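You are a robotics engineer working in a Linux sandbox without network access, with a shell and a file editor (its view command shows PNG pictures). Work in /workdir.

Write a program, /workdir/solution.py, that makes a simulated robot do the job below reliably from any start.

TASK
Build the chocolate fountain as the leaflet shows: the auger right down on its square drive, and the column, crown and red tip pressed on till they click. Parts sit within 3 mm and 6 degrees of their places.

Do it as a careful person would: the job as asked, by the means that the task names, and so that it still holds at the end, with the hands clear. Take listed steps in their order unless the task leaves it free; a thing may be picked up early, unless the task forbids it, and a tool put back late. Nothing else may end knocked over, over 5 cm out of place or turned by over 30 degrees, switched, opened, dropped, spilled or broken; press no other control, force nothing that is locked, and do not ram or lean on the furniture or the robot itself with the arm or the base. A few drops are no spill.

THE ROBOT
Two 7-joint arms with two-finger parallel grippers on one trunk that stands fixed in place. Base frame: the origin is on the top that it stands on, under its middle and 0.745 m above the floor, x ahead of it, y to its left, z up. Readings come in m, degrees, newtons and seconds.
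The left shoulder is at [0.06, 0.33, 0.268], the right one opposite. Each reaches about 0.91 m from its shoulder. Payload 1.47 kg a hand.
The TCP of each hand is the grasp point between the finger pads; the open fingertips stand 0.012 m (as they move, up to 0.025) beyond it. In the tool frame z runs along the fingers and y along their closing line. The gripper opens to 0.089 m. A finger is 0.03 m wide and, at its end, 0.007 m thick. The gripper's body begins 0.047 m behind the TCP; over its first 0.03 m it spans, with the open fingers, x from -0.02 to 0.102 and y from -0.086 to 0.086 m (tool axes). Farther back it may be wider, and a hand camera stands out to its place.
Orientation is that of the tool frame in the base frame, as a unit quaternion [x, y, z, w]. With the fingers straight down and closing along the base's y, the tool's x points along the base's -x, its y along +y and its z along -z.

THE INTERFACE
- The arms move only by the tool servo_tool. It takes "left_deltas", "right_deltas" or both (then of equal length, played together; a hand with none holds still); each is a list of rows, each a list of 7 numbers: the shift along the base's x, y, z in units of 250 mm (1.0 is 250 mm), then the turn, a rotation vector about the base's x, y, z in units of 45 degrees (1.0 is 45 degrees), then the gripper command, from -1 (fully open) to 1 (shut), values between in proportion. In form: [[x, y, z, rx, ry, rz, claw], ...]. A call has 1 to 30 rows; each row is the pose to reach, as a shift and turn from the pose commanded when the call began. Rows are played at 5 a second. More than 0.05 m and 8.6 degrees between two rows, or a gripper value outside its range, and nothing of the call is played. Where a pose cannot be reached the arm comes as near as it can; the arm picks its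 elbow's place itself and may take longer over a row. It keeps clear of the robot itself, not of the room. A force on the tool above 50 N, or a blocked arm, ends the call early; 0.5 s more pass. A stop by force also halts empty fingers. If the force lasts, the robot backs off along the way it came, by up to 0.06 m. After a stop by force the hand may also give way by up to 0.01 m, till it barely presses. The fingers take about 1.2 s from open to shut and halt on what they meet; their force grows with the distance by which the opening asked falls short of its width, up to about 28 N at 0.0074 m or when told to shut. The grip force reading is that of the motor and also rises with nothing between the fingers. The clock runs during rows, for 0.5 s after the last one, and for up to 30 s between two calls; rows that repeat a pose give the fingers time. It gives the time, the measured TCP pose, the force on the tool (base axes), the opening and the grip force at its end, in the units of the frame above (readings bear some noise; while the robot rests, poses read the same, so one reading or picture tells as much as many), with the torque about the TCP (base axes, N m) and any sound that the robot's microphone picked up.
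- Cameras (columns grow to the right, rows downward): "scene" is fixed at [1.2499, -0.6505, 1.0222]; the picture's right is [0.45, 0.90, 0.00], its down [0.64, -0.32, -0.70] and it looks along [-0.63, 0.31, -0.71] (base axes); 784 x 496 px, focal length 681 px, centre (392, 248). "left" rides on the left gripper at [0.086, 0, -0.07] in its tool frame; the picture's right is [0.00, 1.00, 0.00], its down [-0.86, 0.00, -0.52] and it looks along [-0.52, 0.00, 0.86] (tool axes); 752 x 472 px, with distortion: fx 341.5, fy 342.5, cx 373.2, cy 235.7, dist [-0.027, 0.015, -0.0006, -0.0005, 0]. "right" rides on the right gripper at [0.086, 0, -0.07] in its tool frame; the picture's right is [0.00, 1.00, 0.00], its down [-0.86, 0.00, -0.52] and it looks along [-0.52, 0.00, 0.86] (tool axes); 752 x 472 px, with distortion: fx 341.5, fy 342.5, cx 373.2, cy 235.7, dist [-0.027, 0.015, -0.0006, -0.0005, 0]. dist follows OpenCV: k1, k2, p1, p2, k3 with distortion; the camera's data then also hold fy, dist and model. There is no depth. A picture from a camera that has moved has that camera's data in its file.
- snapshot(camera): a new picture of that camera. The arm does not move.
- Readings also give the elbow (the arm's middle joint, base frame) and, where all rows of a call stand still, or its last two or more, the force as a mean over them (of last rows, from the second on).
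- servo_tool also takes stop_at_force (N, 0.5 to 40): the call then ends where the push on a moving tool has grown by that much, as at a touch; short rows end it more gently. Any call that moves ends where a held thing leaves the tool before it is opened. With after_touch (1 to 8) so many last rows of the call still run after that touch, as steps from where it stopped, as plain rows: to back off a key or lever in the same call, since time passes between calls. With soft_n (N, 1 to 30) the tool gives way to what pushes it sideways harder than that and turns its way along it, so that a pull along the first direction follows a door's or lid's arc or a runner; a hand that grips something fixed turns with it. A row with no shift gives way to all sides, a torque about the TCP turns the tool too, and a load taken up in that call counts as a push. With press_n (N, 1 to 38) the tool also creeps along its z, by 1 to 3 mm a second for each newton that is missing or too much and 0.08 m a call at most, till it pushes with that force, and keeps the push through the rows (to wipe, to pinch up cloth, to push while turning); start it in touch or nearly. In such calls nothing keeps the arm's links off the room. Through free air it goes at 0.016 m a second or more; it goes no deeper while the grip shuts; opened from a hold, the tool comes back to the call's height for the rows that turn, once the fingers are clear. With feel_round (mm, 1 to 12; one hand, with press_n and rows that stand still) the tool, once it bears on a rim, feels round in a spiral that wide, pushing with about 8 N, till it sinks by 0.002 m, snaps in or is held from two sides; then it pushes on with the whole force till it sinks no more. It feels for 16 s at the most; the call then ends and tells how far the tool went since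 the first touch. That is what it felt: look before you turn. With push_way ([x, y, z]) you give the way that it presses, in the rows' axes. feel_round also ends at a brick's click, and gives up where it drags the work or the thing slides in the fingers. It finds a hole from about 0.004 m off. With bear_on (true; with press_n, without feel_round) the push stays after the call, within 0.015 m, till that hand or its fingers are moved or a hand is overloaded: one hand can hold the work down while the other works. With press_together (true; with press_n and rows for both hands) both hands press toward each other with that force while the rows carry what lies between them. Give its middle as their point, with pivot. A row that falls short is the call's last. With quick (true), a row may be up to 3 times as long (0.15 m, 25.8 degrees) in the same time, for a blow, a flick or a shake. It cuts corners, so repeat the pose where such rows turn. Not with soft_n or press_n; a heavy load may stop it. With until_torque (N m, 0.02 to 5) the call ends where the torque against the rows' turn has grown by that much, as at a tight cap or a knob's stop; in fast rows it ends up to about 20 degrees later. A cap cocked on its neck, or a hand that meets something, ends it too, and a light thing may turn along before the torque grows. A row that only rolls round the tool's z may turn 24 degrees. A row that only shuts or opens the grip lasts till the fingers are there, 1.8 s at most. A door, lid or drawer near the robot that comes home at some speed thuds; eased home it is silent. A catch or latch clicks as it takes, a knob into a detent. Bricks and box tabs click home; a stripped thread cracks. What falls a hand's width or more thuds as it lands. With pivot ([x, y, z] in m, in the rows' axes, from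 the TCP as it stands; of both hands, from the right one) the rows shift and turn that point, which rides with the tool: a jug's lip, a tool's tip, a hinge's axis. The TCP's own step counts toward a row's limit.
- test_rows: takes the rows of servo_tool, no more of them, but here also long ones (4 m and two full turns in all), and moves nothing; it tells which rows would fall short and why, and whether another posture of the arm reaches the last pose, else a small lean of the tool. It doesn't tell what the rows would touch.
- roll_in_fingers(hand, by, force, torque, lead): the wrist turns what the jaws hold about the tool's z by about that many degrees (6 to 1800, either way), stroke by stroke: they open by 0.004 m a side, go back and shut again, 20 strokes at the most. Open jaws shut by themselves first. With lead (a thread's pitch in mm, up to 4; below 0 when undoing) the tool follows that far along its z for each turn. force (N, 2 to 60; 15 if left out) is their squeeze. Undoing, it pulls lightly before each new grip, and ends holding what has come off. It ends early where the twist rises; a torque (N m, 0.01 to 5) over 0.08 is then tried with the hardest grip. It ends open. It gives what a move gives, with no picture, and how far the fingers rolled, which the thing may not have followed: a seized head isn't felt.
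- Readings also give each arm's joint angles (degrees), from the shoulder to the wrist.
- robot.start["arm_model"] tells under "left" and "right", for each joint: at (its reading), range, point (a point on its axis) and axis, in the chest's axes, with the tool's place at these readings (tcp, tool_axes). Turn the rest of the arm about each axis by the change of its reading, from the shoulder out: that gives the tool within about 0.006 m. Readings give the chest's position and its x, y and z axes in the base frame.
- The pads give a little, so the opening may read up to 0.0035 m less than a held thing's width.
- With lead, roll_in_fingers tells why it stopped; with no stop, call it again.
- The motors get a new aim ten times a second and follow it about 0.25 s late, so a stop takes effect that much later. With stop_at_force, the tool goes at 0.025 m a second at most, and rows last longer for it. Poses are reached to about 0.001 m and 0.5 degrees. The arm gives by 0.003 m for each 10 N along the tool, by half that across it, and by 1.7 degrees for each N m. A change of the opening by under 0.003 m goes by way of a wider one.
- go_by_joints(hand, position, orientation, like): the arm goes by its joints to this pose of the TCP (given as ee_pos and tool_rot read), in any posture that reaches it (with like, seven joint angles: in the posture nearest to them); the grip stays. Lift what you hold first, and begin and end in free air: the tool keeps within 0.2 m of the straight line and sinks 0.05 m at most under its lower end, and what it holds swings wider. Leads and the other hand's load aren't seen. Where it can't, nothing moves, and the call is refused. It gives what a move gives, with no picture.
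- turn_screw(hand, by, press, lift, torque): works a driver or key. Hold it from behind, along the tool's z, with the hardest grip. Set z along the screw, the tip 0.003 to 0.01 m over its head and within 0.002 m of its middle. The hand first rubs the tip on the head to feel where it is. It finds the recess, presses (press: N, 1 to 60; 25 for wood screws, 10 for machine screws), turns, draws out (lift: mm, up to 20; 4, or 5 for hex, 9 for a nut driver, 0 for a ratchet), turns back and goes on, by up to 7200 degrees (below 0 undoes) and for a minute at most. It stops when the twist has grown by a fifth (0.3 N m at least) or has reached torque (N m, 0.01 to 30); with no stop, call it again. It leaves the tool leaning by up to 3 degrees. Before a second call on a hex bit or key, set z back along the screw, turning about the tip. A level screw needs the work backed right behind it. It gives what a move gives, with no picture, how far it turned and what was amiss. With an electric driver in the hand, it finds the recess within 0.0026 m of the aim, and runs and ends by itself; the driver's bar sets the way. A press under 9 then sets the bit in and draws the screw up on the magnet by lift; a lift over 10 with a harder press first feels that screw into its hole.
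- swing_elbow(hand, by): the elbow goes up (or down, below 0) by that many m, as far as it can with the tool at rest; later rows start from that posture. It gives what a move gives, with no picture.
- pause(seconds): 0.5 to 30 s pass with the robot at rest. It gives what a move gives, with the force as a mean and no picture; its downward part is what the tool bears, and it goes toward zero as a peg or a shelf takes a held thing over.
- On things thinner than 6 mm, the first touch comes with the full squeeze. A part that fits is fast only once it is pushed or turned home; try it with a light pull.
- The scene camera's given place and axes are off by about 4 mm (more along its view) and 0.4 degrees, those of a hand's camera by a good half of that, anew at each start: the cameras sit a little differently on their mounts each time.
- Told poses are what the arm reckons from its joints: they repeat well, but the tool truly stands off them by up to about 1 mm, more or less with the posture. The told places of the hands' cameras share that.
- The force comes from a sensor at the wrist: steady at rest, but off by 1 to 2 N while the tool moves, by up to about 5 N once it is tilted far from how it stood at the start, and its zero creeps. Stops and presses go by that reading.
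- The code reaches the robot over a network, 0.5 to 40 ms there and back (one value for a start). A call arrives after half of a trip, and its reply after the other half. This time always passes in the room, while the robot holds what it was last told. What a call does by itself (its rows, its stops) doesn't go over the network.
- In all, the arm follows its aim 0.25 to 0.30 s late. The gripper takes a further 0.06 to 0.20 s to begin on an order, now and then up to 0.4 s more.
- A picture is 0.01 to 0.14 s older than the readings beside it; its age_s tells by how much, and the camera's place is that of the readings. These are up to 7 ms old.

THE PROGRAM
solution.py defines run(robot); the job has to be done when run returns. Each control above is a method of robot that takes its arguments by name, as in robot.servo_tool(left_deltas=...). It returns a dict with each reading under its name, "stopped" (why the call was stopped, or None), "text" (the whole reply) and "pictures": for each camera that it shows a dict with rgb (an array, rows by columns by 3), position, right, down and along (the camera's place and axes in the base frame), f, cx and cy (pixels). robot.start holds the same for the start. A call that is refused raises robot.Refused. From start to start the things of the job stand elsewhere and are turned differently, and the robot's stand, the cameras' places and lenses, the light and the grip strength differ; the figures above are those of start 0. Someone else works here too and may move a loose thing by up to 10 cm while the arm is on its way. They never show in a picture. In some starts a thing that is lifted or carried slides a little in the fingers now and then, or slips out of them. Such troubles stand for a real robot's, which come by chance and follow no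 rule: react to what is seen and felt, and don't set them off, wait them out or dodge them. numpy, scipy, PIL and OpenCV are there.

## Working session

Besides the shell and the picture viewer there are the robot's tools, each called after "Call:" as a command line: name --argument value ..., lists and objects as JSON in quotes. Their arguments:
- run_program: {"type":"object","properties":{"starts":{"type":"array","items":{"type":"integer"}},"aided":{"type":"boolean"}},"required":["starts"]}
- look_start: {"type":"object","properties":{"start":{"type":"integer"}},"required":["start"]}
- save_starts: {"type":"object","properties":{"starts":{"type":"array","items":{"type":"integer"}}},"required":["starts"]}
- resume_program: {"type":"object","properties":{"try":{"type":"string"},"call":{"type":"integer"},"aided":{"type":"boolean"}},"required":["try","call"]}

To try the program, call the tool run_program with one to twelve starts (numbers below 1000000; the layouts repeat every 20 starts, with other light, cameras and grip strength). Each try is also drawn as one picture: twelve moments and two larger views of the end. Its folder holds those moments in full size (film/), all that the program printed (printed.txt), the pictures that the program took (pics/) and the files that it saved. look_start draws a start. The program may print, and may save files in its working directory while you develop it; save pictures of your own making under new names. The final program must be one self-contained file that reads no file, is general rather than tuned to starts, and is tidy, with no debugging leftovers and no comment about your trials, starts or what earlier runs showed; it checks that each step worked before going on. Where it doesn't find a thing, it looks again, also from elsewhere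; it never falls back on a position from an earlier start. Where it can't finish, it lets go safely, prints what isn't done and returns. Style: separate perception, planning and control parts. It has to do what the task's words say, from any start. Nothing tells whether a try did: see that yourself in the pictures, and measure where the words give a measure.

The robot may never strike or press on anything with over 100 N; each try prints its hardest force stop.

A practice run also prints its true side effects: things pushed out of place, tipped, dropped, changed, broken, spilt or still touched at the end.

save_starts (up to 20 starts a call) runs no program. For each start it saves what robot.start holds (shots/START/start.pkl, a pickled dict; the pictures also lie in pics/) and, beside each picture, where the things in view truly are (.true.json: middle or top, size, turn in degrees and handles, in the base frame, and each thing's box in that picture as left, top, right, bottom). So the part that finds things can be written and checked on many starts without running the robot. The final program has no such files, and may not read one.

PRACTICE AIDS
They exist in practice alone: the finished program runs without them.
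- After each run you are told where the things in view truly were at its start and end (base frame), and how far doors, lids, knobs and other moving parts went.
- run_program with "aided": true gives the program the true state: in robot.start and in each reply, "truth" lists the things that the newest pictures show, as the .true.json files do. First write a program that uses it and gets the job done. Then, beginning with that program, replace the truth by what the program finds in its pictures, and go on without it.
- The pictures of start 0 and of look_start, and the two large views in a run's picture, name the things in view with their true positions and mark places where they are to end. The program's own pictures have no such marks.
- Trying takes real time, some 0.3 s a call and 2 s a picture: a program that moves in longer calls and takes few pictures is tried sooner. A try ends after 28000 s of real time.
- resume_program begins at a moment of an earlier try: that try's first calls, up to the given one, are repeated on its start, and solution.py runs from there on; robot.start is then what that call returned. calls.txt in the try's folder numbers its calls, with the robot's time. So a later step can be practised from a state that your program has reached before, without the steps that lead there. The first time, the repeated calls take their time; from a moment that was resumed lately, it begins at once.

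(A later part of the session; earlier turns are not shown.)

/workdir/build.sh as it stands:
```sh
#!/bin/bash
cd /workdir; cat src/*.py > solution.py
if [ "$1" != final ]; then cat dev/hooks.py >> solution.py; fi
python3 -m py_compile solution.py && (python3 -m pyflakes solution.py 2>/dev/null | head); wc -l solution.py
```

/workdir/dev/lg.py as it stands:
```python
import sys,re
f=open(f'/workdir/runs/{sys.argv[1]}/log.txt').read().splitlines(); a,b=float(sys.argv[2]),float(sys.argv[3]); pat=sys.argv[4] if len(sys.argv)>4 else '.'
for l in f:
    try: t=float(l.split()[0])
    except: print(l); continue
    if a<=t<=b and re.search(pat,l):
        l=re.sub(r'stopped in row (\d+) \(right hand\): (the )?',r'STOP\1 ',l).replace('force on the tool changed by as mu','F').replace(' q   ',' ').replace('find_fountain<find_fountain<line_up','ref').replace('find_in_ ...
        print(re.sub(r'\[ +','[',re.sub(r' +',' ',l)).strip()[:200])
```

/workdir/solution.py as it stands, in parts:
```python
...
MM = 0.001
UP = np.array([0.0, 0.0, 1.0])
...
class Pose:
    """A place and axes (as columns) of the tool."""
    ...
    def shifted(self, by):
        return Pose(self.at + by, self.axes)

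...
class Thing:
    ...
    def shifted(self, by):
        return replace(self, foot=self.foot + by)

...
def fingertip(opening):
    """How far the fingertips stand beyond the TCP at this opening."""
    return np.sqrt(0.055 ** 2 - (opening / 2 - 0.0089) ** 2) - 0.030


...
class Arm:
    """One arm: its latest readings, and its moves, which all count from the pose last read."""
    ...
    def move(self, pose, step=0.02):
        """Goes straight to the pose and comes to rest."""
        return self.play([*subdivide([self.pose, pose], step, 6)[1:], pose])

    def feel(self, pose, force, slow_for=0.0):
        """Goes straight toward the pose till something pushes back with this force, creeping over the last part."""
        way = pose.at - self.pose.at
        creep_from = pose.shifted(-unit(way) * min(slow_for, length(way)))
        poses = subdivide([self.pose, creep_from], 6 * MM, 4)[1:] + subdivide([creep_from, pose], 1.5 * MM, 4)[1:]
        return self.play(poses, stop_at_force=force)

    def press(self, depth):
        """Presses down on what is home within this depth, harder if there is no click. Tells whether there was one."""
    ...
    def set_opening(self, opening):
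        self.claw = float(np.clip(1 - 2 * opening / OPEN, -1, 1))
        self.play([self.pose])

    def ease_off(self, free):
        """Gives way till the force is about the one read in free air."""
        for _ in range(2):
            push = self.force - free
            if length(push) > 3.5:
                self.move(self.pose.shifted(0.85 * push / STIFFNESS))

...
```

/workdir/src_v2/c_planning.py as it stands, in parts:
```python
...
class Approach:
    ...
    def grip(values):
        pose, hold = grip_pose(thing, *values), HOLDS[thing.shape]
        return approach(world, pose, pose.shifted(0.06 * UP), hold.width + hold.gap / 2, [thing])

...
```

View /workdir/tmp/m1.png

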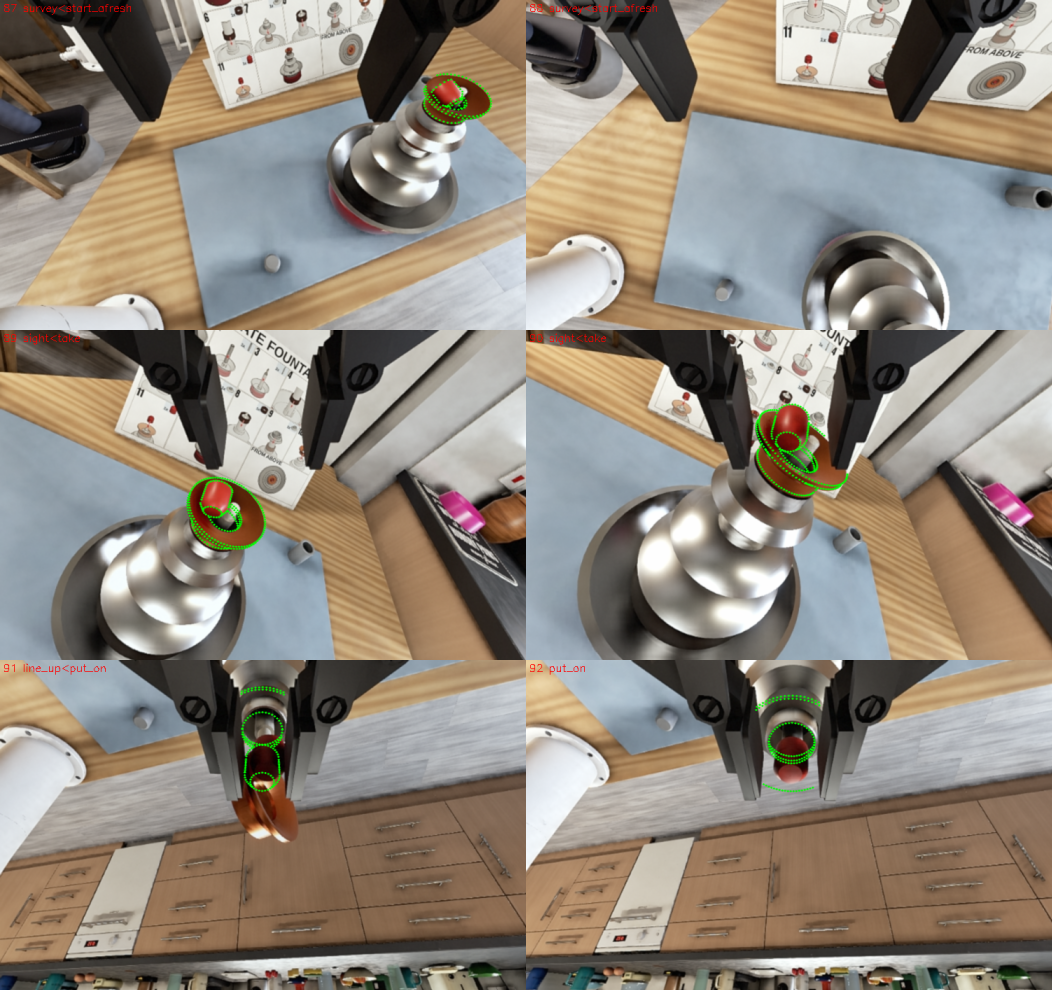

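```bash
cd /workdir; grep -h -o "HEARD.*" runs/0*/log.txt | sort | uniq -c; grep -H "HEARD.*pop" runs/0*/log.txt | cut -c1-150; for r in 3181 3184 3193 3196 3162; do echo == $r; python3 dev/lg.py 022_start$r 0 2000 "FORCED|fallen|SETBACK|HOVER|HEARD" | awk '/FORCED/{f=1} f' | cut -c1-150; done
```

```text
     20 HEARD pop
    207 HEARD snap
      2 HEARD snap, pop
      1 HEARD snap, snap
     43 HEARD thud
      2 HEARD thud, thud
      1 HEARD thud, thud, thud
      1 HEARD thud, thud, thud, thud
runs/011_start40/log.txt:302.4 #145 move<put_on [ 484.9 -263.   273.3] [59.7 42.2  0.3] F [-0.4  0.  -1.8] w40.3 q   foot[ 488.4 -255.7  240.7]  HEARD
runs/011_start43/log.txt:636.4 #295 feel<lower<put_on [ 535.5 -264.4  215. ] [60.2 45.6 -0.2] F [ 0.   0.  -0.6] w41.3 q   foot[ 540.1 -257.2  183.2] 
runs/013_start42/log.txt:280.6 #138 move<put_on [ 588.9 -245.   272.7] [-90.   44.8  -0.1] F [ 0.2  0.7 -0.9] w40.8 q   foot[ 589.1 -253.   240.3]  HE
runs/013_start42/log.txt:423.2 #220 move<put_on [ 586.2 -244.4  271.7] [-75.4  45.2   0.2] F [ 0.   0.5 -1.1] w41.2 q   foot[ 588.4 -252.2  239.8]  HE
runs/013_start42/log.txt:609.1 #338 move<put_on [ 589.2 -244.4  273.6] [-90.   45.2  -0.3] F [ 0.1  1.  -0.6] w40.8 q   foot[ 589.1 -255.8  240.7]  HE
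runs/013_start46/log.txt:137.1 #64 move<put_on [ 496.  -261.8  272.6] [135.3  45.    0.2] F [-0.1 -0.1  0. ] w40.3 q   foot[ 488.6 -256.1  239.9]  HEA
runs/013_start46/log.txt:157.7 #81 move<put_on [ 496.3 -261.3  272.4] [135.2  46.4  -0. ] F [-0.3  0.1 -0.1] w40.3 q   foot[ 489.2 -256.1  240.5]  HEA
runs/013_start46/log.txt:182.0 #102 feel<lower<go_home [ 495.7 -260.5  231.1] [134.8  46.2   0.5] F [ 0.   0.  -0.1] w40.3 q   foot[ 488.1 -255.5  199
runs/013_start46/log.txt:184.9 #104 feel<lower<go_home [ 495.8 -260.6  204.4] [134.7  46.2   0.7] F [-0.2  0.4 -0.2] w40.3 q   foot[ 488.2 -255.7  172
runs/013_start49/log.txt:291.1 #132 move<put_on [ 585.5 -245.1  271.5] [-60.   47.1  -0.4] F [ 0.  -0.8 -0.3] w42.0 q   foot[ 589.8 -253.   239.7]  HE
runs/013_start49/log.txt:480.4 #231 feel<lower<go_home [ 589.5 -244.8  237.4] [-89.1  46.1  -0.8] F [ 0.2 -1.2 -0.7] w40.7 q   foot[ 589.4 -254.5  203
runs/013_start51/log.txt:131.2 #62 feel<lower<go_home [ 483.5 -248.4  215.7] [-44.5  45.8  -0.6] F [ 1.7 -0.8 -1.3] w42.0 q   foot[ 489.4 -255.4  183.
runs/013_start51/log.txt:466.2 #257 travel<hover<set_down [ 405.3 -120.8  244.3] [-33.1   0.8   0.8] F [-0.3 -1.   5.3] w17.6 q [18, -14, 12, 129, 3, 
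runs/013_start51/log.txt:487.2 #269 travel<hover<set_down [ 408.2 -117.1  234.2] [-38.1   0.6   1.5] F [ 0.6 -1.3  4. ] w17.6 q [20, -13, 10, 130, 2, 
runs/013_start51/log.txt:493.2 #272 travel<hover<set_down [ 408.7 -118.3   96. ] [-29.5  -1.   -0.4] F [-12.2   6.3  26.6] w17.6 q [20, 1, 10, 139, 0,
runs/013_start53/log.txt:173.3 #81 feel<lower<go_home [ 588.2 -246.2  215.8] [-75.   44.9  -0.2] F [ 0.3  0.1 -0.3] w41.6 q   foot[ 590.8 -254.5  183.
runs/013_start55/log.txt:459.1 #236 move<put_on [ 542.7 -263.3  271.9] [105.   45.1  -0.2] F [-1.1  0.8  0.4] w42.0 q   foot[ 539.4 -255.3  240.5]  HE
runs/014_start71/log.txt:328.4 #174 feel<press<go_home [ 492.4 -253.9  263.3] [-120.1    0.3   -0.3] F [-0.3  0.2  1.2] w17.1 q   foot[ 493.3 -256.5  
runs/014_start77/log.txt:300.2 #136 raise_elbow<travel<hover [841.9  -4.3  92.4] [-122.6  -47.     4.9] F [-1.1 -0.4 -0.6] w52.0 q [5, 74, 32, 47, 2, 
runs/014_start77/log.txt:415.7 #179 travel<hover<take [826.1  -9.3 124.9] [-126.4  -46.5    6.4] F [-0.9 -0.3  0.8] w52.0 q [-8, 74, 53, 59, -46, 22, 
runs/018_start200/log.txt:414.7 #237 feel<press<go_home [ 492.7 -255.3  263.8] [119.9   0.5   1.1] F [-0.3  0.6  1.1] w18.0 q   foot[ 493.5 -254.3  23
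runs/022_start3187/log.txt:751.6 #410 set_opening<take [ 468.8 -270.5  257.8] [102.2  13.  -33. ] F [-4.1  0.2  5.1] w22.7 q    HEARD pop
== 3181
437.4 #249 FORCED DROP red tip near [595.6 -268.8 271.8]
442.6 #253 SETBACK the red tip is not in the fingers
461.4 #269 fallen red tip red tip@[596.3 -270.8 231.1] t26.6 s0.63 err[1. 0.4 -1. ] tt25
478.7 #270 HOVER take k 0 merit 0.96 slack 0.5
489.4 #278 HOVER put_on k 4 merit 2.00 slack 7.4
495.9 #282 feel<press<go_home [591.7 -262.1 267.9] [104.9 30.1 -0.3] F [0.2 -0.6 0.9] w18.1 foot[591.9 -255.6 231.6] STOP11 F HEARD snap
500.8 #286 HOVER feel_top<seat_auger<secure k 3 merit 2.00 slack 21.2
== 3184
427.8 #243 FORCED DROP red tip near [494.8 -260. 259.6]
432.9 #247 SETBACK the red tip is not in the fingers
449.7 #262 fallen red tip None
495.3 #294 fallen red tip red tip@[492.6 -257.4 240.7] t92.6 s0.55 err[0.4 -0.5 -0.8] tt93
516.3 #295 HOVER take k 0 merit -0.94 slack -2.1
532.1 #305 HOVER set_down k 0 merit 3.90 slack 3.8
543.9 #311 HOVER take k 4 merit 2.00 slack 12.1
554.1 #318 HOVER put_on k 8 merit 2.00 slack 3.0
560.6 #322 feel<press<go_home [491.1 -254.8 262.9] [179.9 -0.5 0.3] F [0.1 0.3 0.8] w17.6 foot[491.9 -254.3 231.7] STOP11 F HEARD snap
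565.1 #326 HOVER feel_top<seat_auger<secure k 8 merit 2.00 slack 21.2
== 3193
405.8 #238 FORCED DROP red tip near [602.1 -244. 277.8]
410.6 #242 SETBACK the red tip is not in the fingers
431.0 #259 fallen red tip red tip@[604.9 -244.9 236.9] t51.9 s0.54 err[1.3 -0.6 0. ] tt52
447.8 #260 HOVER take k 0 merit -0.39 slack -0.7
458.0 #267 HOVER put_on k 1 merit 2.00 slack 5.8
464.6 #271 feel<press<go_home [594.3 -245.8 263.3] [75.2 6.8 -0.8] F [1. -0.3 1.3] w18.1 foot[592.5 -255.9 231.1] STOP11 F HEARD snap
469.4 #275 HOVER feel_top<seat_auger<secure k 1 merit 2.00 slack 21.2
== 3196
372.3 #214 FORCED DROP red tip near [497.7 -240.8 269.8]
377.7 #218 SETBACK the red tip is not in the fingers
396.9 #235 fallen red tip None
440.1 #264 fallen red tip red tip@[498.1 -245.2 234.4] t32.3 s0.65 err[1.8 -1. -0.1] tt31
466.8 #265 HOVER take k 0 merit 0.98 slack 1.0
476.1 #272 HOVER put_on k 15 merit 2.00 slack 7.4
483.9 #277 feel<press<go_home [488.5 -250. 268.8] [-59.8 30.4 0.5] F [-0.8 -0.1 1. ] w18.0 foot[492.1 -253.7 232.3] STOP11 F HEARD snap
489.0 #281 HOVER feel_top<seat_auger<secure k 16 merit 2.00 slack 21.2
== 3162
429.4 #241 FORCED DROP crown near [592.2 -241.4 258. ]
435.5 #245 SETBACK the crown is not in the fingers
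456.1 #263 fallen crown crown@[582.4 -136.1 27.8] t178.3 s0.79 err[0.6 1. -0.2] tt180
474.2 #265 HOVER take k 0 merit -8.52 slack -2.1
495.3 #274 HOVER set_down k 0 merit 3.76 slack 9.3
502.3 #279 SETBACK the crown may not stand as it should
531.7 #296 HOVER take k 0 merit 1.87 slack 18.0
543.9 #304 HOVER put_on k 8 merit 2.00 slack 22.0
550.1 #308 feel<press<go_home [591.8 -255.5 246.6] [179.8 1.5 -0.1] F [-0.7 -0.8 0.3] w55.6 foot[591.1 -254.2 217.1] STOP10 F HEARD snap
```

```bash
cd /workdir; for r in 018_start200 014_start71; do grep "HEARD.*pop" -B3 -A9 runs/$r/log.txt | sed -E 's/ +/ /g; s/stopped in row ([0-9]+).{40,70}as muc?/STOP/' | cut -c1-190; echo; done;  grep "HEARD.*pop" -B3 -A2 runs/013_start53/log.txt | sed -E 's/ +/ /g' | cut -c1-190; grep -c "HEARD.*pop" runs/01[5-9]*/log.txt runs/02*/log.txt | grep -v ":0"
```

```text
408.8 #234 move<line_up<put_on [ 492.4 -255.3 287.3] [119.9 0.5 1.1] F [-0.6 0.7 -0.1] w18.0 q foot[ 493.2 -254.3 255.5] 
411.0 #235 feel<lower<go_home [ 492.4 -255.1 269.9] [119.9 0.5 1.1] F [-1.3 0.2 3. ] w18.0 q foot[ 493.2 -254.1 238.1] 
412.1 #236 feel<lower<go_home [ 492.5 -255.4 268.9] [119.9 0.5 1. ] F [-2.2 0.1 5.1] w18.0 q foot[ 493.3 -254.4 237.1] 
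414.7 #237 feel<press<go_home [ 492.7 -255.3 263.8] [119.9 0.5 1.1] F [-0.3 0.6 1.1] w18.0 q foot[ 493.5 -254.3 232. ] STOP HEARD snap, pop
415.9 #238 set_opening<let_go<put_on [ 491.8 -255.1 263.7] [119.9 0.5 1.1] F [-0.1 0.1 0.2] w28.0 q 
415.9 #239 LOOK 51 put_on
415.9 #239 locate find_on_fountain<find_on_fountain<put_on red tip@[ 492. -254.6 232.5] t0.2 s0.61 moved [ 0.4 -0.5 0.5] 0.2deg
415.9 #239 on fountain red tip True
417.2 #240 move<come_out<put_on [ 492.1 -255.1 288.4] [119.9 0.5 1.1] F [-0.2 0.7 -0.4] w28.0 q 
419.4 #241 follow<travel<hover [ 492. -254.3 306.5] [119.9 0.2 -0.3] F [-0.5 0.4 0.1] w0.0 q [20, -8, -10, 113, -1, 75, 71] 
419.4 #241 HOVER feel_top<seat_auger<secure k 4 merit 2.00 slack 21.2
420.2 #242 set_opening<feel_top<seat_auger [ 492. -254.4 306.5] [119.9 0.2 -0.3] F [-0.6 0.4 0.1] w0.0 q 
423.9 #243 feel<feel_top<seat_auger [ 491.7 -254.2 276.3] [119.9 -0.1 0.1] F [-0.6 0.1 0.5] w0.0 q STOP 

322.3 #171 move<line_up<put_on [ 492.1 -253.3 289.1] [-120.1 0.4 -0.6] F [0.1 0.1 0.2] w17.1 q foot[ 492.8 -255.9 256.2] 
324.5 #172 feel<lower<go_home [ 492.3 -253.9 270.4] [-120.1 0.4 -0.6] F [-0.1 0. 2.7] w17.1 q foot[ 493. -256.5 237.5] 
325.7 #173 feel<lower<go_home [ 492.7 -253.6 269.1] [-120.1 0.4 -0.6] F [-1. -0.3 3.9] w17.1 q foot[ 493.4 -256.2 236.2] 
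328.4 #174 feel<press<go_home [ 492.4 -253.9 263.3] [-120.1 0.3 -0.3] F [-0.3 0.2 1.2] w17.1 q foot[ 493.3 -256.5 230.4] STOP HEARD snap, pop
329.4 #175 set_opening<let_go<put_on [ 492.4 -253.9 263.1] [-120.1 0.3 -0.3] F [-0.2 -0.2 -0.2] w28.5 q 
329.4 #176 LOOK 44 put_on
329.4 #176 locate find_on_fountain<find_on_fountain<put_on red tip@[ 492.6 -256.7 231.6] t0.1 s0.65 err[ 2.6 -0.7 -0.4] tt0 moved [ 0.5 -0.3 -0.4] 0.1deg
329.4 #176 on fountain red tip True
330.7 #177 move<come_out<put_on [ 491.4 -253.8 287.7] [-120.1 0.3 -0.3] F [0.3 0.2 0. ] w28.5 q 
332.9 #178 travel<hover<feel_top [ 492.5 -256.8 306.1] [-119.9 0.2 -0.3] F [-0.2 0.2 -0.2] w0.0 q [-6, -7, 14, 112, 2, 75, -52] 
332.9 #178 HOVER feel_top<seat_auger<secure k 12 merit 2.00 slack 21.2
333.7 #179 set_opening<feel_top<seat_auger [ 492.6 -256.7 306.1] [-119.9 0.2 -0.3] F [ 0. 0.2 -0.1] w0.0 q 
337.4 #180 feel<feel_top<seat_auger [ 492.8 -256.1 276.3] [-119.9 -0.2 -0.1] F [ 0.1 -0.2 0.7] w0.0 q STOP 

169.1 #78 move<lower<go_home [ 587.9 -246.8 249. ] [-75. 45.1 -0.2] F [ 0.9 -1.7 0.2] w41.6 q foot[ 590.5 -255.2 216.6] 
171.1 #79 feel<lower<go_home [ 588.3 -247.2 223.4] [-74.9 45. -0.4] F [ 1.3 -2.6 0.4] w41.6 q foot[ 590.8 -255.6 191. ] stopped in row 6 (right hand): the force on the tool changed by as muc
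172.1 #80 move<lower<go_home [ 588.3 -247.2 223.4] [-74.9 45. -0.4] F [ 1.3 -2.6 0.5] w41.6 q foot[ 590.8 -255.6 191. ] 
173.3 #81 feel<lower<go_home [ 588.2 -246.2 215.8] [-75. 44.9 -0.2] F [ 0.3 0.1 -0.3] w41.6 q foot[ 590.8 -254.5 183.4] stopped in row 3 (right hand): the force on the tool changed by as muc
177.9 #82 feel<lower<go_home [ 588. -246.4 120. ] [-74.9 45. -0.2] F [0.5 0.4 0. ] w41.6 q foot[ 590.6 -254.8 87.6] 
179.6 #83 feel<go_home<put_on [ 588.2 -246.4 116. ] [-74.8 44.9 -0.3] F [0.5 0.6 0.8] w41.6 q foot[ 590.8 -254.8 83.6] stopped in row 6 (right hand): the force on the tool changed by as muc 
runs/018_start200/log.txt:1
runs/022_start3187/log.txt:1
```

```bash
cd /workdir; for r in 011_start40 011_start43 013_start42 013_start46 013_start49 013_start51 013_start53 013_start55 014_start71 018_start200 $(grep -l "snap, snap" runs/*/log.txt | cut -d/ -f2); do echo "$r: $(grep HEARD runs/$r/log.txt | sed -E 's/^ *([0-9]+)\.[0-9] #[0-9]+ ([a-z_]+<[a-z_]+).*HEARD (.*)/\1 \2 \3;/' | tr '\n' ' ')"; done; sed -n 228,245p runs/018_start200/calls.txt | tr '\n' ';'
```

```text
011_start40: 65 feel<press_home snap; 302 move<put_on pop; 366 feel<press_home snap; 
011_start43: 64 feel<press_home snap; 636 feel<lower pop; 693 feel<press_home snap; 717 feel<press_home snap; 
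013_start42: 124 feel<go_home snap; 280 move<put_on pop; 284 feel<lower snap; 423 move<put_on pop; 427 feel<lower snap; 609 move<put_on pop; 809 feel<go_home snap, snap; 
013_start46: 58 feel<go_home snap; 137 move<put_on pop; 140 feel<lower snap; 157 move<put_on pop; 161 feel<lower snap; 182 feel<lower pop; 183 feel<lower snap; 184 feel<lower pop; 565 feel<go_home snap; 727 feel<go_home snap; 
013_start49: 174 feel<go_home snap; 291 move<put_on pop; 294 feel<lower snap; 480 feel<lower pop; 648 travel<hover thud; 
013_start51: 60 feel<go_home snap; 131 feel<lower pop; 374 feel<go_home snap; 466 travel<hover pop; 467 travel<hover snap; 487 travel<hover pop; 489 travel<hover snap; 493 travel<hover pop; 
013_start53: 93 feel<go_home snap; 173 feel<lower pop; 350 feel<go_home snap; 383 feel<go_home snap; 
013_start55: 72 feel<go_home snap; 459 move<put_on pop; 606 feel<lower snap; 
014_start71: 62 feel<press snap; 302 feel<press snap; 328 feel<press snap, pop; 
018_start200: 71 feel<press snap; 389 feel<press snap; 414 feel<press snap, pop; 
013_start42: 124 feel<go_home snap; 280 move<put_on pop; 284 feel<lower snap; 423 move<put_on pop; 427 feel<lower snap; 609 move<put_on pop; 809 feel<go_home snap, snap; 
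228 400.3 s snapshot;229 401.4 s servo_tool;230 403.0 s servo_tool;231 404.3 s servo_tool;232 407.4 s servo_tool;233 407.4 s snapshot;234 408.8 s servo_tool;235 411.0 s servo_tool;236 412.1 s servo_tool;237 414.7 s servo_tool;238 415.9 s servo_tool;239 415.9 s snapshot;240 417.2 s servo_tool;241 419.4 s servo_tool;242 420.2 s servo_tool;243 423.9 s servo_tool;244 425.1 s servo_tool;245 429.1 s servo_tool;
```

```bash
cd /workdir; ./build.sh final >/dev/null; cat >> solution.py <<'E'

def run(robot):
    np.set_printoptions(precision=1, suppress=True)
    note = Arm.note
    def n(self, r):
        note(self, r); print('  ', self.pose.at * 1e3, self.force, 'w%.1f' % (self.opening * 1e3), r.get('heard'), (r.get('stopped') or '')[:40])
    Arm.note = n
    arm = Arm(robot, 'right'); arm.claw = 1; top = arm.pose
    print('press'); arm.feel(top.shifted(-0.04 * UP), 3, 0.02); at = arm.pose
    for f in (10, 14, 20):
        print(f); arm.feel(at.shifted(-0.012 * UP), f, 1.0); arm.note(robot.pause(seconds=0.5))
    arm.move(top); arm.set_opening(0.03); arm.feel(at.shifted(-0.012 * UP), 5); arm.set_opening(0)
    print('pull'); arm.feel(arm.pose.shifted(0.02 * UP), 5, 1.0)
    for t in robot.snapshot(camera='right')['truth']:
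        if 'auger' in t['name']: print(t['name'], t['centre'])
E
```

```text
(no output)
```

Call:
resume_program --try "018_start200" --call 244 --aided true

```text
start 200: the program ran to its end; ended at 448 s after 13 calls; force stops 0; side effects: choc tip is still touched; picture: runs/023_start200/film.png
truly, at the start (base frame, m): white auger middle [0.72, -0.085, 0.099], turned 0.0 degrees; brown spacer middle [0.199, -0.093, 0.019], turned 35.0 degrees; large fountain tier middle [0.38, -0.1, 0.023], turned 0.0 degrees; brown spacer middle [0.172, -0.174, 0.016], turned 14.0 degrees; medium fountain tier middle [0.605, -0.089, 0.023], turned -80.0 degrees; brown spacer middle [0.767, -0.156, 0.019], turned -120.0 degrees; small fountain tier middle [0.181, -0.29, 0.023], turned -130.0 degrees; fountain column middle [0.262, -0.316, 0.091], turned -94.0 degrees; copper crown middle [0.645, -0.305, 0.019], turned 0.0 degrees; red auger tip middle [0.663, -0.248, 0.02], turned 118.0 degrees; chocolate fountain leaflet middle [0.51, 0.127, 0.133], turned 1.0 degrees; chocolate fountain base middle [0.49, -0.255, 0.052], turned 0.0 degrees; blue party board middle [0.49, -0.195, 0.028], turned 0.0 degrees
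truly, at the end (base frame, m): white auger middle [0.491, -0.255, 0.174], turned 91.0 degrees; large fountain tier middle [0.491, -0.255, 0.115], turned 30.0 degrees; medium fountain tier middle [0.491, -0.255, 0.159], turned -78.0 degrees; brown spacer middle [0.491, -0.255, 0.181], turned -119.0 degrees; small fountain tier middle [0.491, -0.255, 0.203], turned -99.0 degrees; fountain column middle [0.49, -0.255, 0.145], turned -94.0 degrees; copper crown middle [0.491, -0.255, 0.227], turned 0.0 degrees; red auger tip middle [0.492, -0.255, 0.262], turned 118.0 degrees; chocolate fountain base middle [0.49, -0.255, 0.052], turned 0.0 degrees; blue party board middle [0.49, -0.195, 0.028], turned 0.0 degrees; chocolate fountain leaflet middle [0.51, 0.127, 0.133], turned 1.0 degrees
   [ 491.2 -254.4  306.4] [-0.1  0.4 -0.1] w0.0 None 
press
   [ 491.6 -254.1  276.4] [-0.2  0.3  0.5] w0.0 None stopped in row 14 (right hand): the forc
10
   [ 491.5 -253.8  276.4] [-0.3  0.6  0.8] w0.0 None stopped in row 8 (right hand): the force
   [ 491.5 -253.9  276.4] [-0.2  0.7  0.8] w0.0 None 
14
   [ 492.1 -254.2  276.4] [-0.4  0.7  1.2] w0.0 None stopped in row 10 (right hand): the forc
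   [ 491.4 -254.7  276.2] [-0.1  0.4  0.3] w0.0 None 
20
   [ 494.3 -253.3  275.9] [-0.8  0.3 17.5] w0.0 None 
   [ 494.3 -253.3  275.9] [-0.6  0.4 17.4] w0.0 None 
   [ 487.8 -254.6  294.3] [-0.3  0.7  0.1] w0.0 None 
   [ 487.8 -254.6  294.2] [ 0.1  0.7 -0.1] w30.0 None 
   [ 491.6 -254.4  264.4] [-0.4  0.6  0.3] w30.0 None 
   [ 491.6 -254.3  264.5] [-0.4  0.5  0.5] w18.0 None 
pull
   [ 492.3 -254.7  285. ] [ 0.   0.5 -0.1] w18.0 None 
white auger [0.491, -0.255, 0.174]
red auger tip [0.492, -0.255, 0.262]
```

```bash
cd /workdir; ./build.sh final >/dev/null; cat >> solution.py <<'E'

def run(robot):
    np.set_printoptions(precision=1, suppress=True)
    note = Arm.note
    def n(self, r):
        note(self, r); print('  ', self.pose.at * 1e3, self.force, 'w%.1f' % (self.opening * 1e3), r.get('heard'), (r.get('stopped') or '')[:40])
    Arm.note = n
    arm = Arm(robot, 'right'); top = arm.pose
    def show():
        print([(t['name'][-6:], t['centre'][2]) for t in robot.snapshot(camera='right')['truth'] if t['centre'][2] > 0.14])
    arm.set_opening(0.07); grip = Pose(np.r_[top.at[:2], 0.228 + fingertip(0.056)], top.axes); arm.feel(grip, 5); arm.set_opening(0)
    print('pull'); arm.feel(grip.shifted(0.005 * UP), 2.5, 1.0); show()
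    arm.feel(grip, 4, 1.0); show()
    for f in (10, 14):
        print(f); arm.feel(grip.shifted(-0.009 * UP), f, 1.0)
    print('pull'); arm.feel(grip.shifted(0.005 * UP), 2.5, 1.0); show()
E
```

```text
(no output)
```

Call:
resume_program --try "018_start200" --call 244 --aided true

```text
start 200: the program ran to its end; ended at 441 s after 11 calls; force stops 0; side effects: choc crown is still touched; picture: runs/024_start200/film.png
truly, at the start (base frame, m): white auger middle [0.72, -0.085, 0.099], turned 0.0 degrees; brown spacer middle [0.199, -0.093, 0.019], turned 35.0 degrees; large fountain tier middle [0.38, -0.1, 0.023], turned 0.0 degrees; brown spacer middle [0.172, -0.174, 0.016], turned 14.0 degrees; medium fountain tier middle [0.605, -0.089, 0.023], turned -80.0 degrees; brown spacer middle [0.767, -0.156, 0.019], turned -120.0 degrees; small fountain tier middle [0.181, -0.29, 0.023], turned -130.0 degrees; fountain column middle [0.262, -0.316, 0.091], turned -94.0 degrees; copper crown middle [0.645, -0.305, 0.019], turned 0.0 degrees; red auger tip middle [0.663, -0.248, 0.02], turned 118.0 degrees; chocolate fountain leaflet middle [0.51, 0.127, 0.133], turned 1.0 degrees; chocolate fountain base middle [0.49, -0.255, 0.052], turned 0.0 degrees; blue party board middle [0.49, -0.195, 0.028], turned 0.0 degrees
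truly, at the end (base frame, m): white auger middle [0.49, -0.255, 0.153], turned 91.0 degrees; large fountain tier middle [0.49, -0.256, 0.115], turned 30.0 degrees; medium fountain tier middle [0.49, -0.255, 0.159], turned -78.0 degrees; brown spacer middle [0.49, -0.255, 0.181], turned -120.0 degrees; small fountain tier middle [0.49, -0.255, 0.203], turned -99.0 degrees; fountain column middle [0.489, -0.255, 0.145], turned -94.0 degrees; copper crown middle [0.49, -0.255, 0.227], turned 0.0 degrees; red auger tip middle [0.49, -0.256, 0.242], turned 118.0 degrees; chocolate fountain base middle [0.49, -0.255, 0.052], turned 0.0 degrees; blue party board middle [0.49, -0.195, 0.028], turned 0.0 degrees; chocolate fountain leaflet middle [0.51, 0.127, 0.133], turned 1.0 degrees
   [ 491.2 -254.4  306.4] [-0.1  0.4 -0.1] w0.0 None 
   [ 491.3 -254.4  306.3] [0.  0.4 0. ] w70.4 None 
   [ 490.7 -254.   249.5] [-0.3  0.4  0.2] w70.4 None 
   [ 490.6 -254.   249.6] [-0.3  0.4  0.3] w56.0 None 
pull
   [ 491.2 -254.6  253.9] [-0.2  0.4 -0.9] w56.0 None 
[(' auger', 0.153), ('n tier', 0.159), ('spacer', 0.181), ('n tier', 0.203), ('column', 0.149), (' crown', 0.231), ('er tip', 0.242)]
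   [ 491.5 -254.4  250.7] [-0.1  0.5  1.1] w56.0 None 
[(' auger', 0.153), ('n tier', 0.159), ('spacer', 0.181), ('n tier', 0.203), ('column', 0.146), (' crown', 0.228), ('er tip', 0.242)]
10
   [ 492.2 -254.3  249.6] [-0.3  0.2  0.4] w56.0 None stopped in row 8 (right hand): the force
14
   [ 492.6 -254.   248.8] [-1.4  0.3 13.6] w56.0 None 
pull
   [ 489.8 -254.4  248.3] [ 1.7  1.2 -0.4] w55.6 None stopped in row 5 (right hand): the force
[(' auger', 0.153), ('n tier', 0.159), ('spacer', 0.181), ('n tier', 0.203), ('column', 0.145), (' crown', 0.227), ('er tip', 0.242)]
```

```bash
cd /workdir; ./build.sh final >/dev/null; cat >> solution.py <<'E'

def run(robot):
    np.set_printoptions(precision=1, suppress=True)
    note = Arm.note
    def n(self, r):
        note(self, r); print('  ', self.pose.at * 1e3, self.force, 'w%.1f' % (self.opening * 1e3), r.get('heard'), (r.get('stopped') or '')[:20])
    Arm.note = n
    arm = Arm(robot, 'right'); top = arm.pose; free = arm.force
    def show():
        print([(t['name'][-6:], t['centre'][2]) for t in robot.snapshot(camera='right')['truth'] if t['name'][-5:] in ('olumn', 'crown')])
    grip = Pose(np.r_[top.at[:2], 0.228 + fingertip(0.056)], top.axes)
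    def pull(d=0.005):
        arm.set_opening(0.07); arm.feel(grip, 5); arm.set_opening(0)
        print('pull'); arm.feel(grip.shifted(d * UP), 3, 1.0); show()
    for f in (10, 14, 22):
        arm.set_opening(0.044); print('from above', f); arm.feel(Pose(np.r_[top.at[:2], 0.224 + fingertip(0.044)], top.axes), f, 0.02)
        arm.move(grip.shifted(0.03 * UP)); pull(); arm.feel(grip, 2, 1.0); arm.set_opening(0.07); arm.move(grip.shifted(0.03 * UP))
E
```

```text
(no output)
```

Call:
resume_program --try "018_start200" --call 244 --aided true

```text
start 200: the program ran to its end; ended at 477 s after 34 calls; force stops 0; side effects: none; picture: runs/025_start200/film.png
truly, at the start (base frame, m): white auger middle [0.72, -0.085, 0.099], turned 0.0 degrees; brown spacer middle [0.199, -0.093, 0.019], turned 35.0 degrees; large fountain tier middle [0.38, -0.1, 0.023], turned 0.0 degrees; brown spacer middle [0.172, -0.174, 0.016], turned 14.0 degrees; medium fountain tier middle [0.605, -0.089, 0.023], turned -80.0 degrees; brown spacer middle [0.767, -0.156, 0.019], turned -120.0 degrees; small fountain tier middle [0.181, -0.29, 0.023], turned -130.0 degrees; fountain column middle [0.262, -0.316, 0.091], turned -94.0 degrees; copper crown middle [0.645, -0.305, 0.019], turned 0.0 degrees; red auger tip middle [0.663, -0.248, 0.02], turned 118.0 degrees; chocolate fountain leaflet middle [0.51, 0.127, 0.133], turned 1.0 degrees; chocolate fountain base middle [0.49, -0.255, 0.052], turned 0.0 degrees; blue party board middle [0.49, -0.195, 0.028], turned 0.0 degrees
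truly, at the end (base frame, m): white auger middle [0.49, -0.255, 0.153], turned 91.0 degrees; large fountain tier middle [0.491, -0.255, 0.115], turned 30.0 degrees; medium fountain tier middle [0.49, -0.255, 0.159], turned -78.0 degrees; brown spacer middle [0.49, -0.255, 0.181], turned -120.0 degrees; small fountain tier middle [0.491, -0.255, 0.203], turned -99.0 degrees; fountain column middle [0.49, -0.255, 0.146], turned -93.0 degrees; copper crown middle [0.49, -0.255, 0.228], turned 1.0 degrees; red auger tip middle [0.49, -0.255, 0.242], turned 118.0 degrees; chocolate fountain base middle [0.49, -0.255, 0.052], turned 0.0 degrees; blue party board middle [0.49, -0.195, 0.028], turned 0.0 degrees; chocolate fountain leaflet middle [0.51, 0.127, 0.133], turned 1.0 degrees
   [ 491.2 -254.4  306.4] [-0.1  0.4 -0.1] w0.0 None 
   [ 491.3 -254.4  306.3] [ 0.2  0.5 -0.2] w44.0 None 
from above 10
   [ 491.6 -253.8  260.1] [-0.7  0.2  0.9] w44.0 None stopped in row 18 (r
   [ 490.3 -254.4  279.2] [-0.4  0.3  0.1] w44.0 None 
   [ 490.3 -254.4  279.2] [-0.4  0.1 -0.1] w70.0 None 
   [ 491.4 -254.6  249.7] [-0.2  0.6 -0.3] w70.0 None 
   [ 491.5 -254.6  249.9] [-0.4  0.1  0.1] w56.0 None 
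pull
   [ 491.1 -254.8  254.1] [-0.1  0.5 -1.3] w56.0 None 
[('column', 0.149), (' crown', 0.231)]
   [ 491.8 -254.5  250.9] [-0.2  0.6  0.3] w56.0 None stopped in row 5 (ri
   [ 491.8 -254.5  250.8] [0.  0.4 0. ] w69.6 None 
   [ 490.7 -254.5  280.2] [0.  0.5 0.4] w69.6 None 
   [ 490.7 -254.5  280.1] [0.  0.5 0.3] w43.6 None 
from above 14
   [ 492.2 -253.8  260.3] [0.1 1.1 1.4] w43.6 None stopped in row 16 (r
   [ 490.2 -254.4  279.2] [ 0.1  0.8 -0.2] w43.6 None 
   [ 490.1 -254.5  279.2] [0.  0.7 0. ] w69.6 None 
   [ 490.9 -254.9  249.9] [-0.4  0.1 -0.2] w69.6 None 
   [ 491.1 -254.8  250.4] [-0.9  0.3  2.6] w56.0 None 
pull
   [ 491.3 -254.3  253.2] [-0.4  0.3 -0.9] w56.0 None 
[('column', 0.148), (' crown', 0.23)]
   [ 491.2 -254.6  251.6] [-0.8  0.7  0.8] w56.0 None stopped in row 4 (ri
   [ 491.2 -254.7  251.5] [-0.3  0.4  0.5] w69.6 None 
   [ 491.3 -254.5  279. ] [-0.2  0.5 -0.2] w69.6 None 
   [ 491.3 -254.5  279. ] [-0.2  0.4 -0.2] w43.6 None 
from above 22
   [ 492.9 -253.2  259.8] [-3.9 -0.3 19.2] w45.2 None 
   [ 488.4 -254.7  264.8] [-0.4  0.4  0. ] w43.6 None stopped in row 2 (ri
   [ 488.4 -254.6  264.9] [-0.4  0.4  0.2] w43.6 None 
   [ 488.4 -254.6  264.8] [-0.5  0.7  0. ] w69.6 None 
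   [ 491.4 -254.5  249.3] [-0.4  0.7 -0.1] w69.6 None 
   [ 491.4 -254.6  249.6] [-0.7  0.7  0.2] w56.0 None 
pull
   [ 491.2 -254.   254.1] [-0.2  0.2 -1.5] w56.0 None 
[('column', 0.149), (' crown', 0.231)]
   [ 491.6 -254.6  250.6] [-0.9 -0.2  1.1] w56.0 None 
   [ 491.2 -254.4  249.7] [-0.2  0.9  0.3] w69.6 None 
   [ 490.8 -254.3  279.5] [0.  0.3 0.1] w69.6 None
```

```bash
cd /workdir; ./build.sh final >/dev/null; cat >> solution.py <<'E'

def run(robot):
    np.set_printoptions(precision=1, suppress=True)
    note = Arm.note
    def n(self, r):
        note(self, r); print('  ', self.pose.at * 1e3, self.force, 'w%.1f' % (self.opening * 1e3), r.get('heard'), (r.get('stopped') or '')[:20])
    Arm.note = n
    arm = Arm(robot, 'right'); top = arm.pose; free = arm.force
    def show():
        print([(t['name'][-6:], t['centre'][2]) for t in robot.snapshot(camera='right')['truth'] if t['centre'][2] > 0.08])
    grip = Pose(np.r_[top.at[:2], 0.228 + fingertip(0.056)], top.axes)
    arm.set_opening(0.07); arm.feel(grip, 5); arm.set_opening(0)
    for d in (7, 10, 14, 18):
        print('lift', d); arm.feel(Pose(grip.at + d * MM * UP, arm.pose.axes), 4, 1.0); show()
        ok = arm.press(arm.pose.at[2] - grip.at[2]); arm.ease_off(free)
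        if ok: break
    print('pull'); arm.feel(arm.pose.shifted(0.005 * UP), 3, 1.0); show()
    arm.set_opening(0.07); arm.move(grip.shifted(0.03 * UP))
E
```

```text
(no output)
```

Call:
resume_program --try "018_start200" --call 244 --aided true

```text
start 200: the program ran to its end; ended at 475 s after 31 calls; force stops 0; side effects: none; picture: runs/026_start200/film.png
truly, at the start (base frame, m): white auger middle [0.72, -0.085, 0.099], turned 0.0 degrees; brown spacer middle [0.199, -0.093, 0.019], turned 35.0 degrees; large fountain tier middle [0.38, -0.1, 0.023], turned 0.0 degrees; brown spacer middle [0.172, -0.174, 0.016], turned 14.0 degrees; medium fountain tier middle [0.605, -0.089, 0.023], turned -80.0 degrees; brown spacer middle [0.767, -0.156, 0.019], turned -120.0 degrees; small fountain tier middle [0.181, -0.29, 0.023], turned -130.0 degrees; fountain column middle [0.262, -0.316, 0.091], turned -94.0 degrees; copper crown middle [0.645, -0.305, 0.019], turned 0.0 degrees; red auger tip middle [0.663, -0.248, 0.02], turned 118.0 degrees; chocolate fountain leaflet middle [0.51, 0.127, 0.133], turned 1.0 degrees; chocolate fountain base middle [0.49, -0.255, 0.052], turned 0.0 degrees; blue party board middle [0.49, -0.195, 0.028], turned 0.0 degrees
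truly, at the end (base frame, m): white auger middle [0.49, -0.255, 0.153], turned 91.0 degrees; large fountain tier middle [0.49, -0.256, 0.115], turned 30.0 degrees; medium fountain tier middle [0.49, -0.255, 0.159], turned -77.0 degrees; brown spacer middle [0.49, -0.255, 0.181], turned -119.0 degrees; small fountain tier middle [0.49, -0.255, 0.203], turned -99.0 degrees; fountain column middle [0.489, -0.255, 0.145], turned -94.0 degrees; copper crown middle [0.49, -0.255, 0.227], turned 0.0 degrees; red auger tip middle [0.49, -0.255, 0.242], turned 118.0 degrees; chocolate fountain base middle [0.49, -0.255, 0.052], turned 0.0 degrees; blue party board middle [0.49, -0.195, 0.028], turned 0.0 degrees; chocolate fountain leaflet middle [0.51, 0.127, 0.133], turned 1.0 degrees
   [ 491.2 -254.4  306.4] [-0.1  0.4 -0.1] w0.0 None 
   [ 491.3 -254.4  306.3] [0.  0.4 0. ] w70.4 None 
   [ 491.  -254.   249.5] [-0.2  0.3  0.2] w70.4 None 
   [ 491.  -254.   249.7] [-0.2  0.2  0.4] w56.0 None 
lift 7
   [ 491.5 -254.5  255.8] [-0.3  0.7 -0.9] w56.0 None 
[(' auger', 0.153), ('n tier', 0.115), ('n tier', 0.159), ('spacer', 0.181), ('n tier', 0.203), ('column', 0.151), (' crown', 0.233), ('er tip', 0.242), ('eaflet', 0.133)]
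   [ 492.1 -254.3  249.6] [-0.2  0.   0.2] w56.0 None stopped in row 12 (r
   [ 492.9 -254.5  249.4] [-1.7  0.2 13.5] w56.0 None 
   [ 491.5 -254.2  249.3] [0.8 1.2 4.1] w56.0 None 
   [ 490.6 -254.3  249.4] [1.8 1.5 1.7] w56.0 None 
lift 10
   [ 491.  -254.6  258. ] [ 0.7  1.  -1.3] w56.0 None 
[(' auger', 0.153), ('n tier', 0.115), ('n tier', 0.159), ('spacer', 0.181), ('n tier', 0.203), ('column', 0.154), (' crown', 0.236), ('er tip', 0.242), ('eaflet', 0.133)]
   [ 492.  -254.6  249.4] [-0.2  0.9  0.9] w56.0 None stopped in row 13 (r
   [ 492.2 -254.4  249.1] [-1.6  0.5 14.1] w56.0 None 
   [ 490.9 -254.1  249.1] [1.3 1.1 4.8] w56.0 None 
   [ 490.3 -254.1  248.8] [2.1 1.7 2.4] w56.0 None 
lift 14
   [ 490.8 -254.4  262.9] [ 0.2  0.4 -1.6] w56.0 None 
[(' auger', 0.153), ('n tier', 0.115), ('n tier', 0.159), ('spacer', 0.181), ('n tier', 0.203), ('column', 0.159), (' crown', 0.241), ('er tip', 0.242), ('eaflet', 0.133)]
   [ 491.6 -254.8  249.4] [-0.8  0.8  0.7] w56.0 None stopped in row 16 (r
   [ 491.7 -254.4  249.2] [-1.6 -0.2 12.9] w56.0 None 
   [ 490.8 -254.5  249.2] [0.7 0.7 4.8] w56.0 None 
   [ 490.5 -254.2  249.2] [1.2 1.3 2.4] w56.0 None 
lift 18
   [ 490.8 -254.4  266.4] [ 0.2  0.9 -1.1] w56.0 None 
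[(' auger', 0.153), ('n tier', 0.115), ('n tier', 0.159), ('spacer', 0.181), ('n tier', 0.203), ('column', 0.162), (' crown', 0.244), ('er tip', 0.242), ('eaflet', 0.133)]
   [ 491.  -254.6  249.2] [-0.2  0.8  0.2] w56.0 None stopped in row 19 (r
   [ 492.  -254.7  248.9] [-1.9  0.3 12.6] w56.0 None 
   [ 490.7 -254.2  249. ] [0.2 0.9 4.8] w56.0 None 
   [ 490.7 -254.7  249. ] [1.1 1.  2.3] w56.0 None 
pull
   [ 490.5 -253.9  249. ] [ 1.3  1.3 -0.7] w56.0 None stopped in row 5 (ri
[(' auger', 0.153), ('n tier', 0.115), ('n tier', 0.159), ('spacer', 0.181), ('n tier', 0.203), ('column', 0.145), (' crown', 0.227), ('er tip', 0.242), ('eaflet', 0.133)]
   [ 490.1 -254.6  248.9] [0.  0.6 0.1] w69.6 None 
   [ 491.  -254.5  279.5] [-0.3  1.1  0. ] w69.6 None
```

```bash
cd /workdir; tail -4 runs/018_start207/calls.txt; grep HEARD runs/018_start207/log.txt | cut -c1-60;  tail -3 runs/018_start207/log.txt | cut -c1-120; ./build.sh final >/dev/null; cat >> solution.py <<'E'

def run(robot):
    np.set_printoptions(precision=1, suppress=True)
    note = Arm.note
    def n(self, r):
        note(self, r); print('  ', self.pose.at * 1e3, self.force, 'w%.1f' % (self.opening * 1e3), r.get('heard'), (r.get('stopped') or '')[:20])
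    Arm.note = n
    arm = Arm(robot, 'right'); top = arm.pose; free = arm.force
    def show():
        print([(t['name'][-6:], t['centre'][2]) for t in robot.snapshot(camera='right')['truth'] if t['name'][-5:] in ('olumn', 'crown')])
    grip = Pose(np.r_[top.at[:2], 0.228 + fingertip(0.056)], top.axes)
    arm.set_opening(0.07); arm.feel(grip, 5); arm.set_opening(0)
    for f in (3, 5, 8, 12, 18):
        print('pull', f); arm.feel(grip.shifted(0.012 * UP), f, 1.0); show()
        if arm.pose.at[2] > grip.at[2] + 0.008: break
    for _ in range(2):
        arm.press(arm.pose.at[2] - grip.at[2]); arm.ease_off(free)
        print('pull'); arm.feel(grip.shifted(0.012 * UP), 5, 1.0); show()
        if arm.pose.at[2] < grip.at[2] + 0.008: break
E
```

```text
248 432.1 s servo_tool
249 435.9 s servo_tool
250 437.0 s servo_tool
251 440.8 s servo_tool
107.3 #50 feel<press<go_home [ 491.6 -255.6  229.3] [-149.9 
400.7 #226 feel<press<go_home [ 490.1 -256.1  245.9] [135.  
426.7 #243 feel<press<go_home [ 492.3 -254.7  263.6] [59.8  
435.9 #249 feel<feel_top<seat_auger [ 491.5 -254.9  276. ] [60.4 -0.1  0.1] F [-0.3 -0.6  0.6] w0.0 q   stopped in row 1
437.0 #250 move<come_out<seat_auger [ 490.8 -254.4  306.1] [60.3  0.1  0.1] F [-0.4 -0.4  0. ] w0.0 q    
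440.8 #251 follow<travel<withdraw [ 329.7 -360.1  380.1] [100.   -0.1  -0.2] F [-0.4 -0.5  0.2] w88.9 q [20, -41, -16, 1
```

Call:
resume_program --try "018_start207" --call 250 --aided true

```text
start 207: the program ran to its end; ended at 469 s after 21 calls; force stops 0; side effects: choc crown is still touched; picture: runs/027_start207/film.png
truly, at the start (base frame, m): white auger middle [0.72, -0.085, 0.099], turned 0.0 degrees; brown spacer middle [0.357, -0.289, 0.019], turned 175.0 degrees; large fountain tier middle [0.38, -0.1, 0.023], turned 0.0 degrees; brown spacer middle [0.152, -0.122, 0.009], turned 85.0 degrees; medium fountain tier middle [0.781, -0.291, 0.023], turned -108.0 degrees; brown spacer middle [0.81, -0.163, 0.016], turned -92.0 degrees; small fountain tier middle [0.252, -0.125, 0.023], turned 174.0 degrees; fountain column middle [0.311, -0.235, 0.091], turned -174.0 degrees; copper crown middle [0.645, -0.305, 0.019], turned 0.0 degrees; red auger tip middle [0.678, -0.13, 0.02], turned 45.0 degrees; chocolate fountain leaflet middle [0.511, 0.141, 0.133], turned 4.0 degrees; chocolate fountain base middle [0.49, -0.255, 0.052], turned 0.0 degrees; blue party board middle [0.49, -0.195, 0.028], turned 0.0 degrees
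truly, at the end (base frame, m): white auger middle [0.49, -0.255, 0.153], turned 90.0 degrees; brown spacer middle [0.49, -0.255, 0.181], turned 175.0 degrees; large fountain tier middle [0.49, -0.255, 0.115], turned 0.0 degrees; medium fountain tier middle [0.49, -0.255, 0.159], turned -108.0 degrees; brown spacer middle [0.49, -0.254, 0.093], turned -150.0 degrees; small fountain tier middle [0.49, -0.255, 0.203], turned 157.0 degrees; fountain column middle [0.489, -0.255, 0.158], turned -174.0 degrees; copper crown middle [0.489, -0.255, 0.24], turned 0.0 degrees; red auger tip middle [0.49, -0.255, 0.242], turned 43.0 degrees; chocolate fountain base middle [0.49, -0.255, 0.052], turned 0.0 degrees; blue party board middle [0.49, -0.195, 0.028], turned 0.0 degrees; chocolate fountain leaflet middle [0.511, 0.141, 0.133], turned 4.0 degrees
   [ 490.8 -254.6  306.3] [-0.4 -0.4  0. ] w0.0 None 
   [ 490.3 -255.1  306.2] [-0.3 -0.6  0.1] w70.6 None 
   [ 491.1 -254.4  249.7] [-0.6 -0.4  0.2] w70.6 None 
   [ 491.1 -254.4  249.7] [-0.5 -0.3  0.2] w56.2 None 
pull 3
   [ 491.1 -254.4  249.7] [-0.5 -0.4 -0.1] w56.2 None stopped in row 4 (ri
[('column', 0.145), (' crown', 0.227)]
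pull 5
   [ 491.  -254.5  249.7] [ 0.2 -0.2  0. ] w56.2 None stopped in row 5 (ri
[('column', 0.145), (' crown', 0.227)]
pull 8
   [ 491.1 -254.4  261.6] [-0.2 -0.4 -1.2] w56.2 pop 
[('column', 0.157), (' crown', 0.239)]
   [ 491.1 -254.1  249.2] [ 0.3 -1.  -0.3] w56.2 None stopped in row 16 (r
   [ 492.4 -253.9  248.7] [-1.4 -0.6 11.2] w56.2 None 
   [ 491.5 -254.3  248.6] [-0.4 -0.9  4.1] w56.2 None 
   [ 490.7 -254.4  248.6] [ 1.2 -0.8  1.9] w56.2 None 
pull
   [ 491.  -255.4  260.3] [ 0.5 -0.8 -1.5] w56.2 None 
[('column', 0.157), (' crown', 0.239)]
   [ 491.1 -254.5  248.7] [ 0.6 -0.9 -0.2] w56.2 None stopped in row 15 (r
   [ 492.  -255.   247.8] [-1.1  0.3 11. ] w56.2 None 
   [ 490.9 -255.6  247.9] [ 0.5 -0.1  4.2] w56.2 None 
   [ 491.3 -255.5  247.9] [ 0.5 -0.3  2.5] w56.2 None 
pull
   [ 490.1 -254.6  261.5] [-0.1 -0.6 -1. ] w56.2 None 
[('column', 0.158), (' crown', 0.24)]
```

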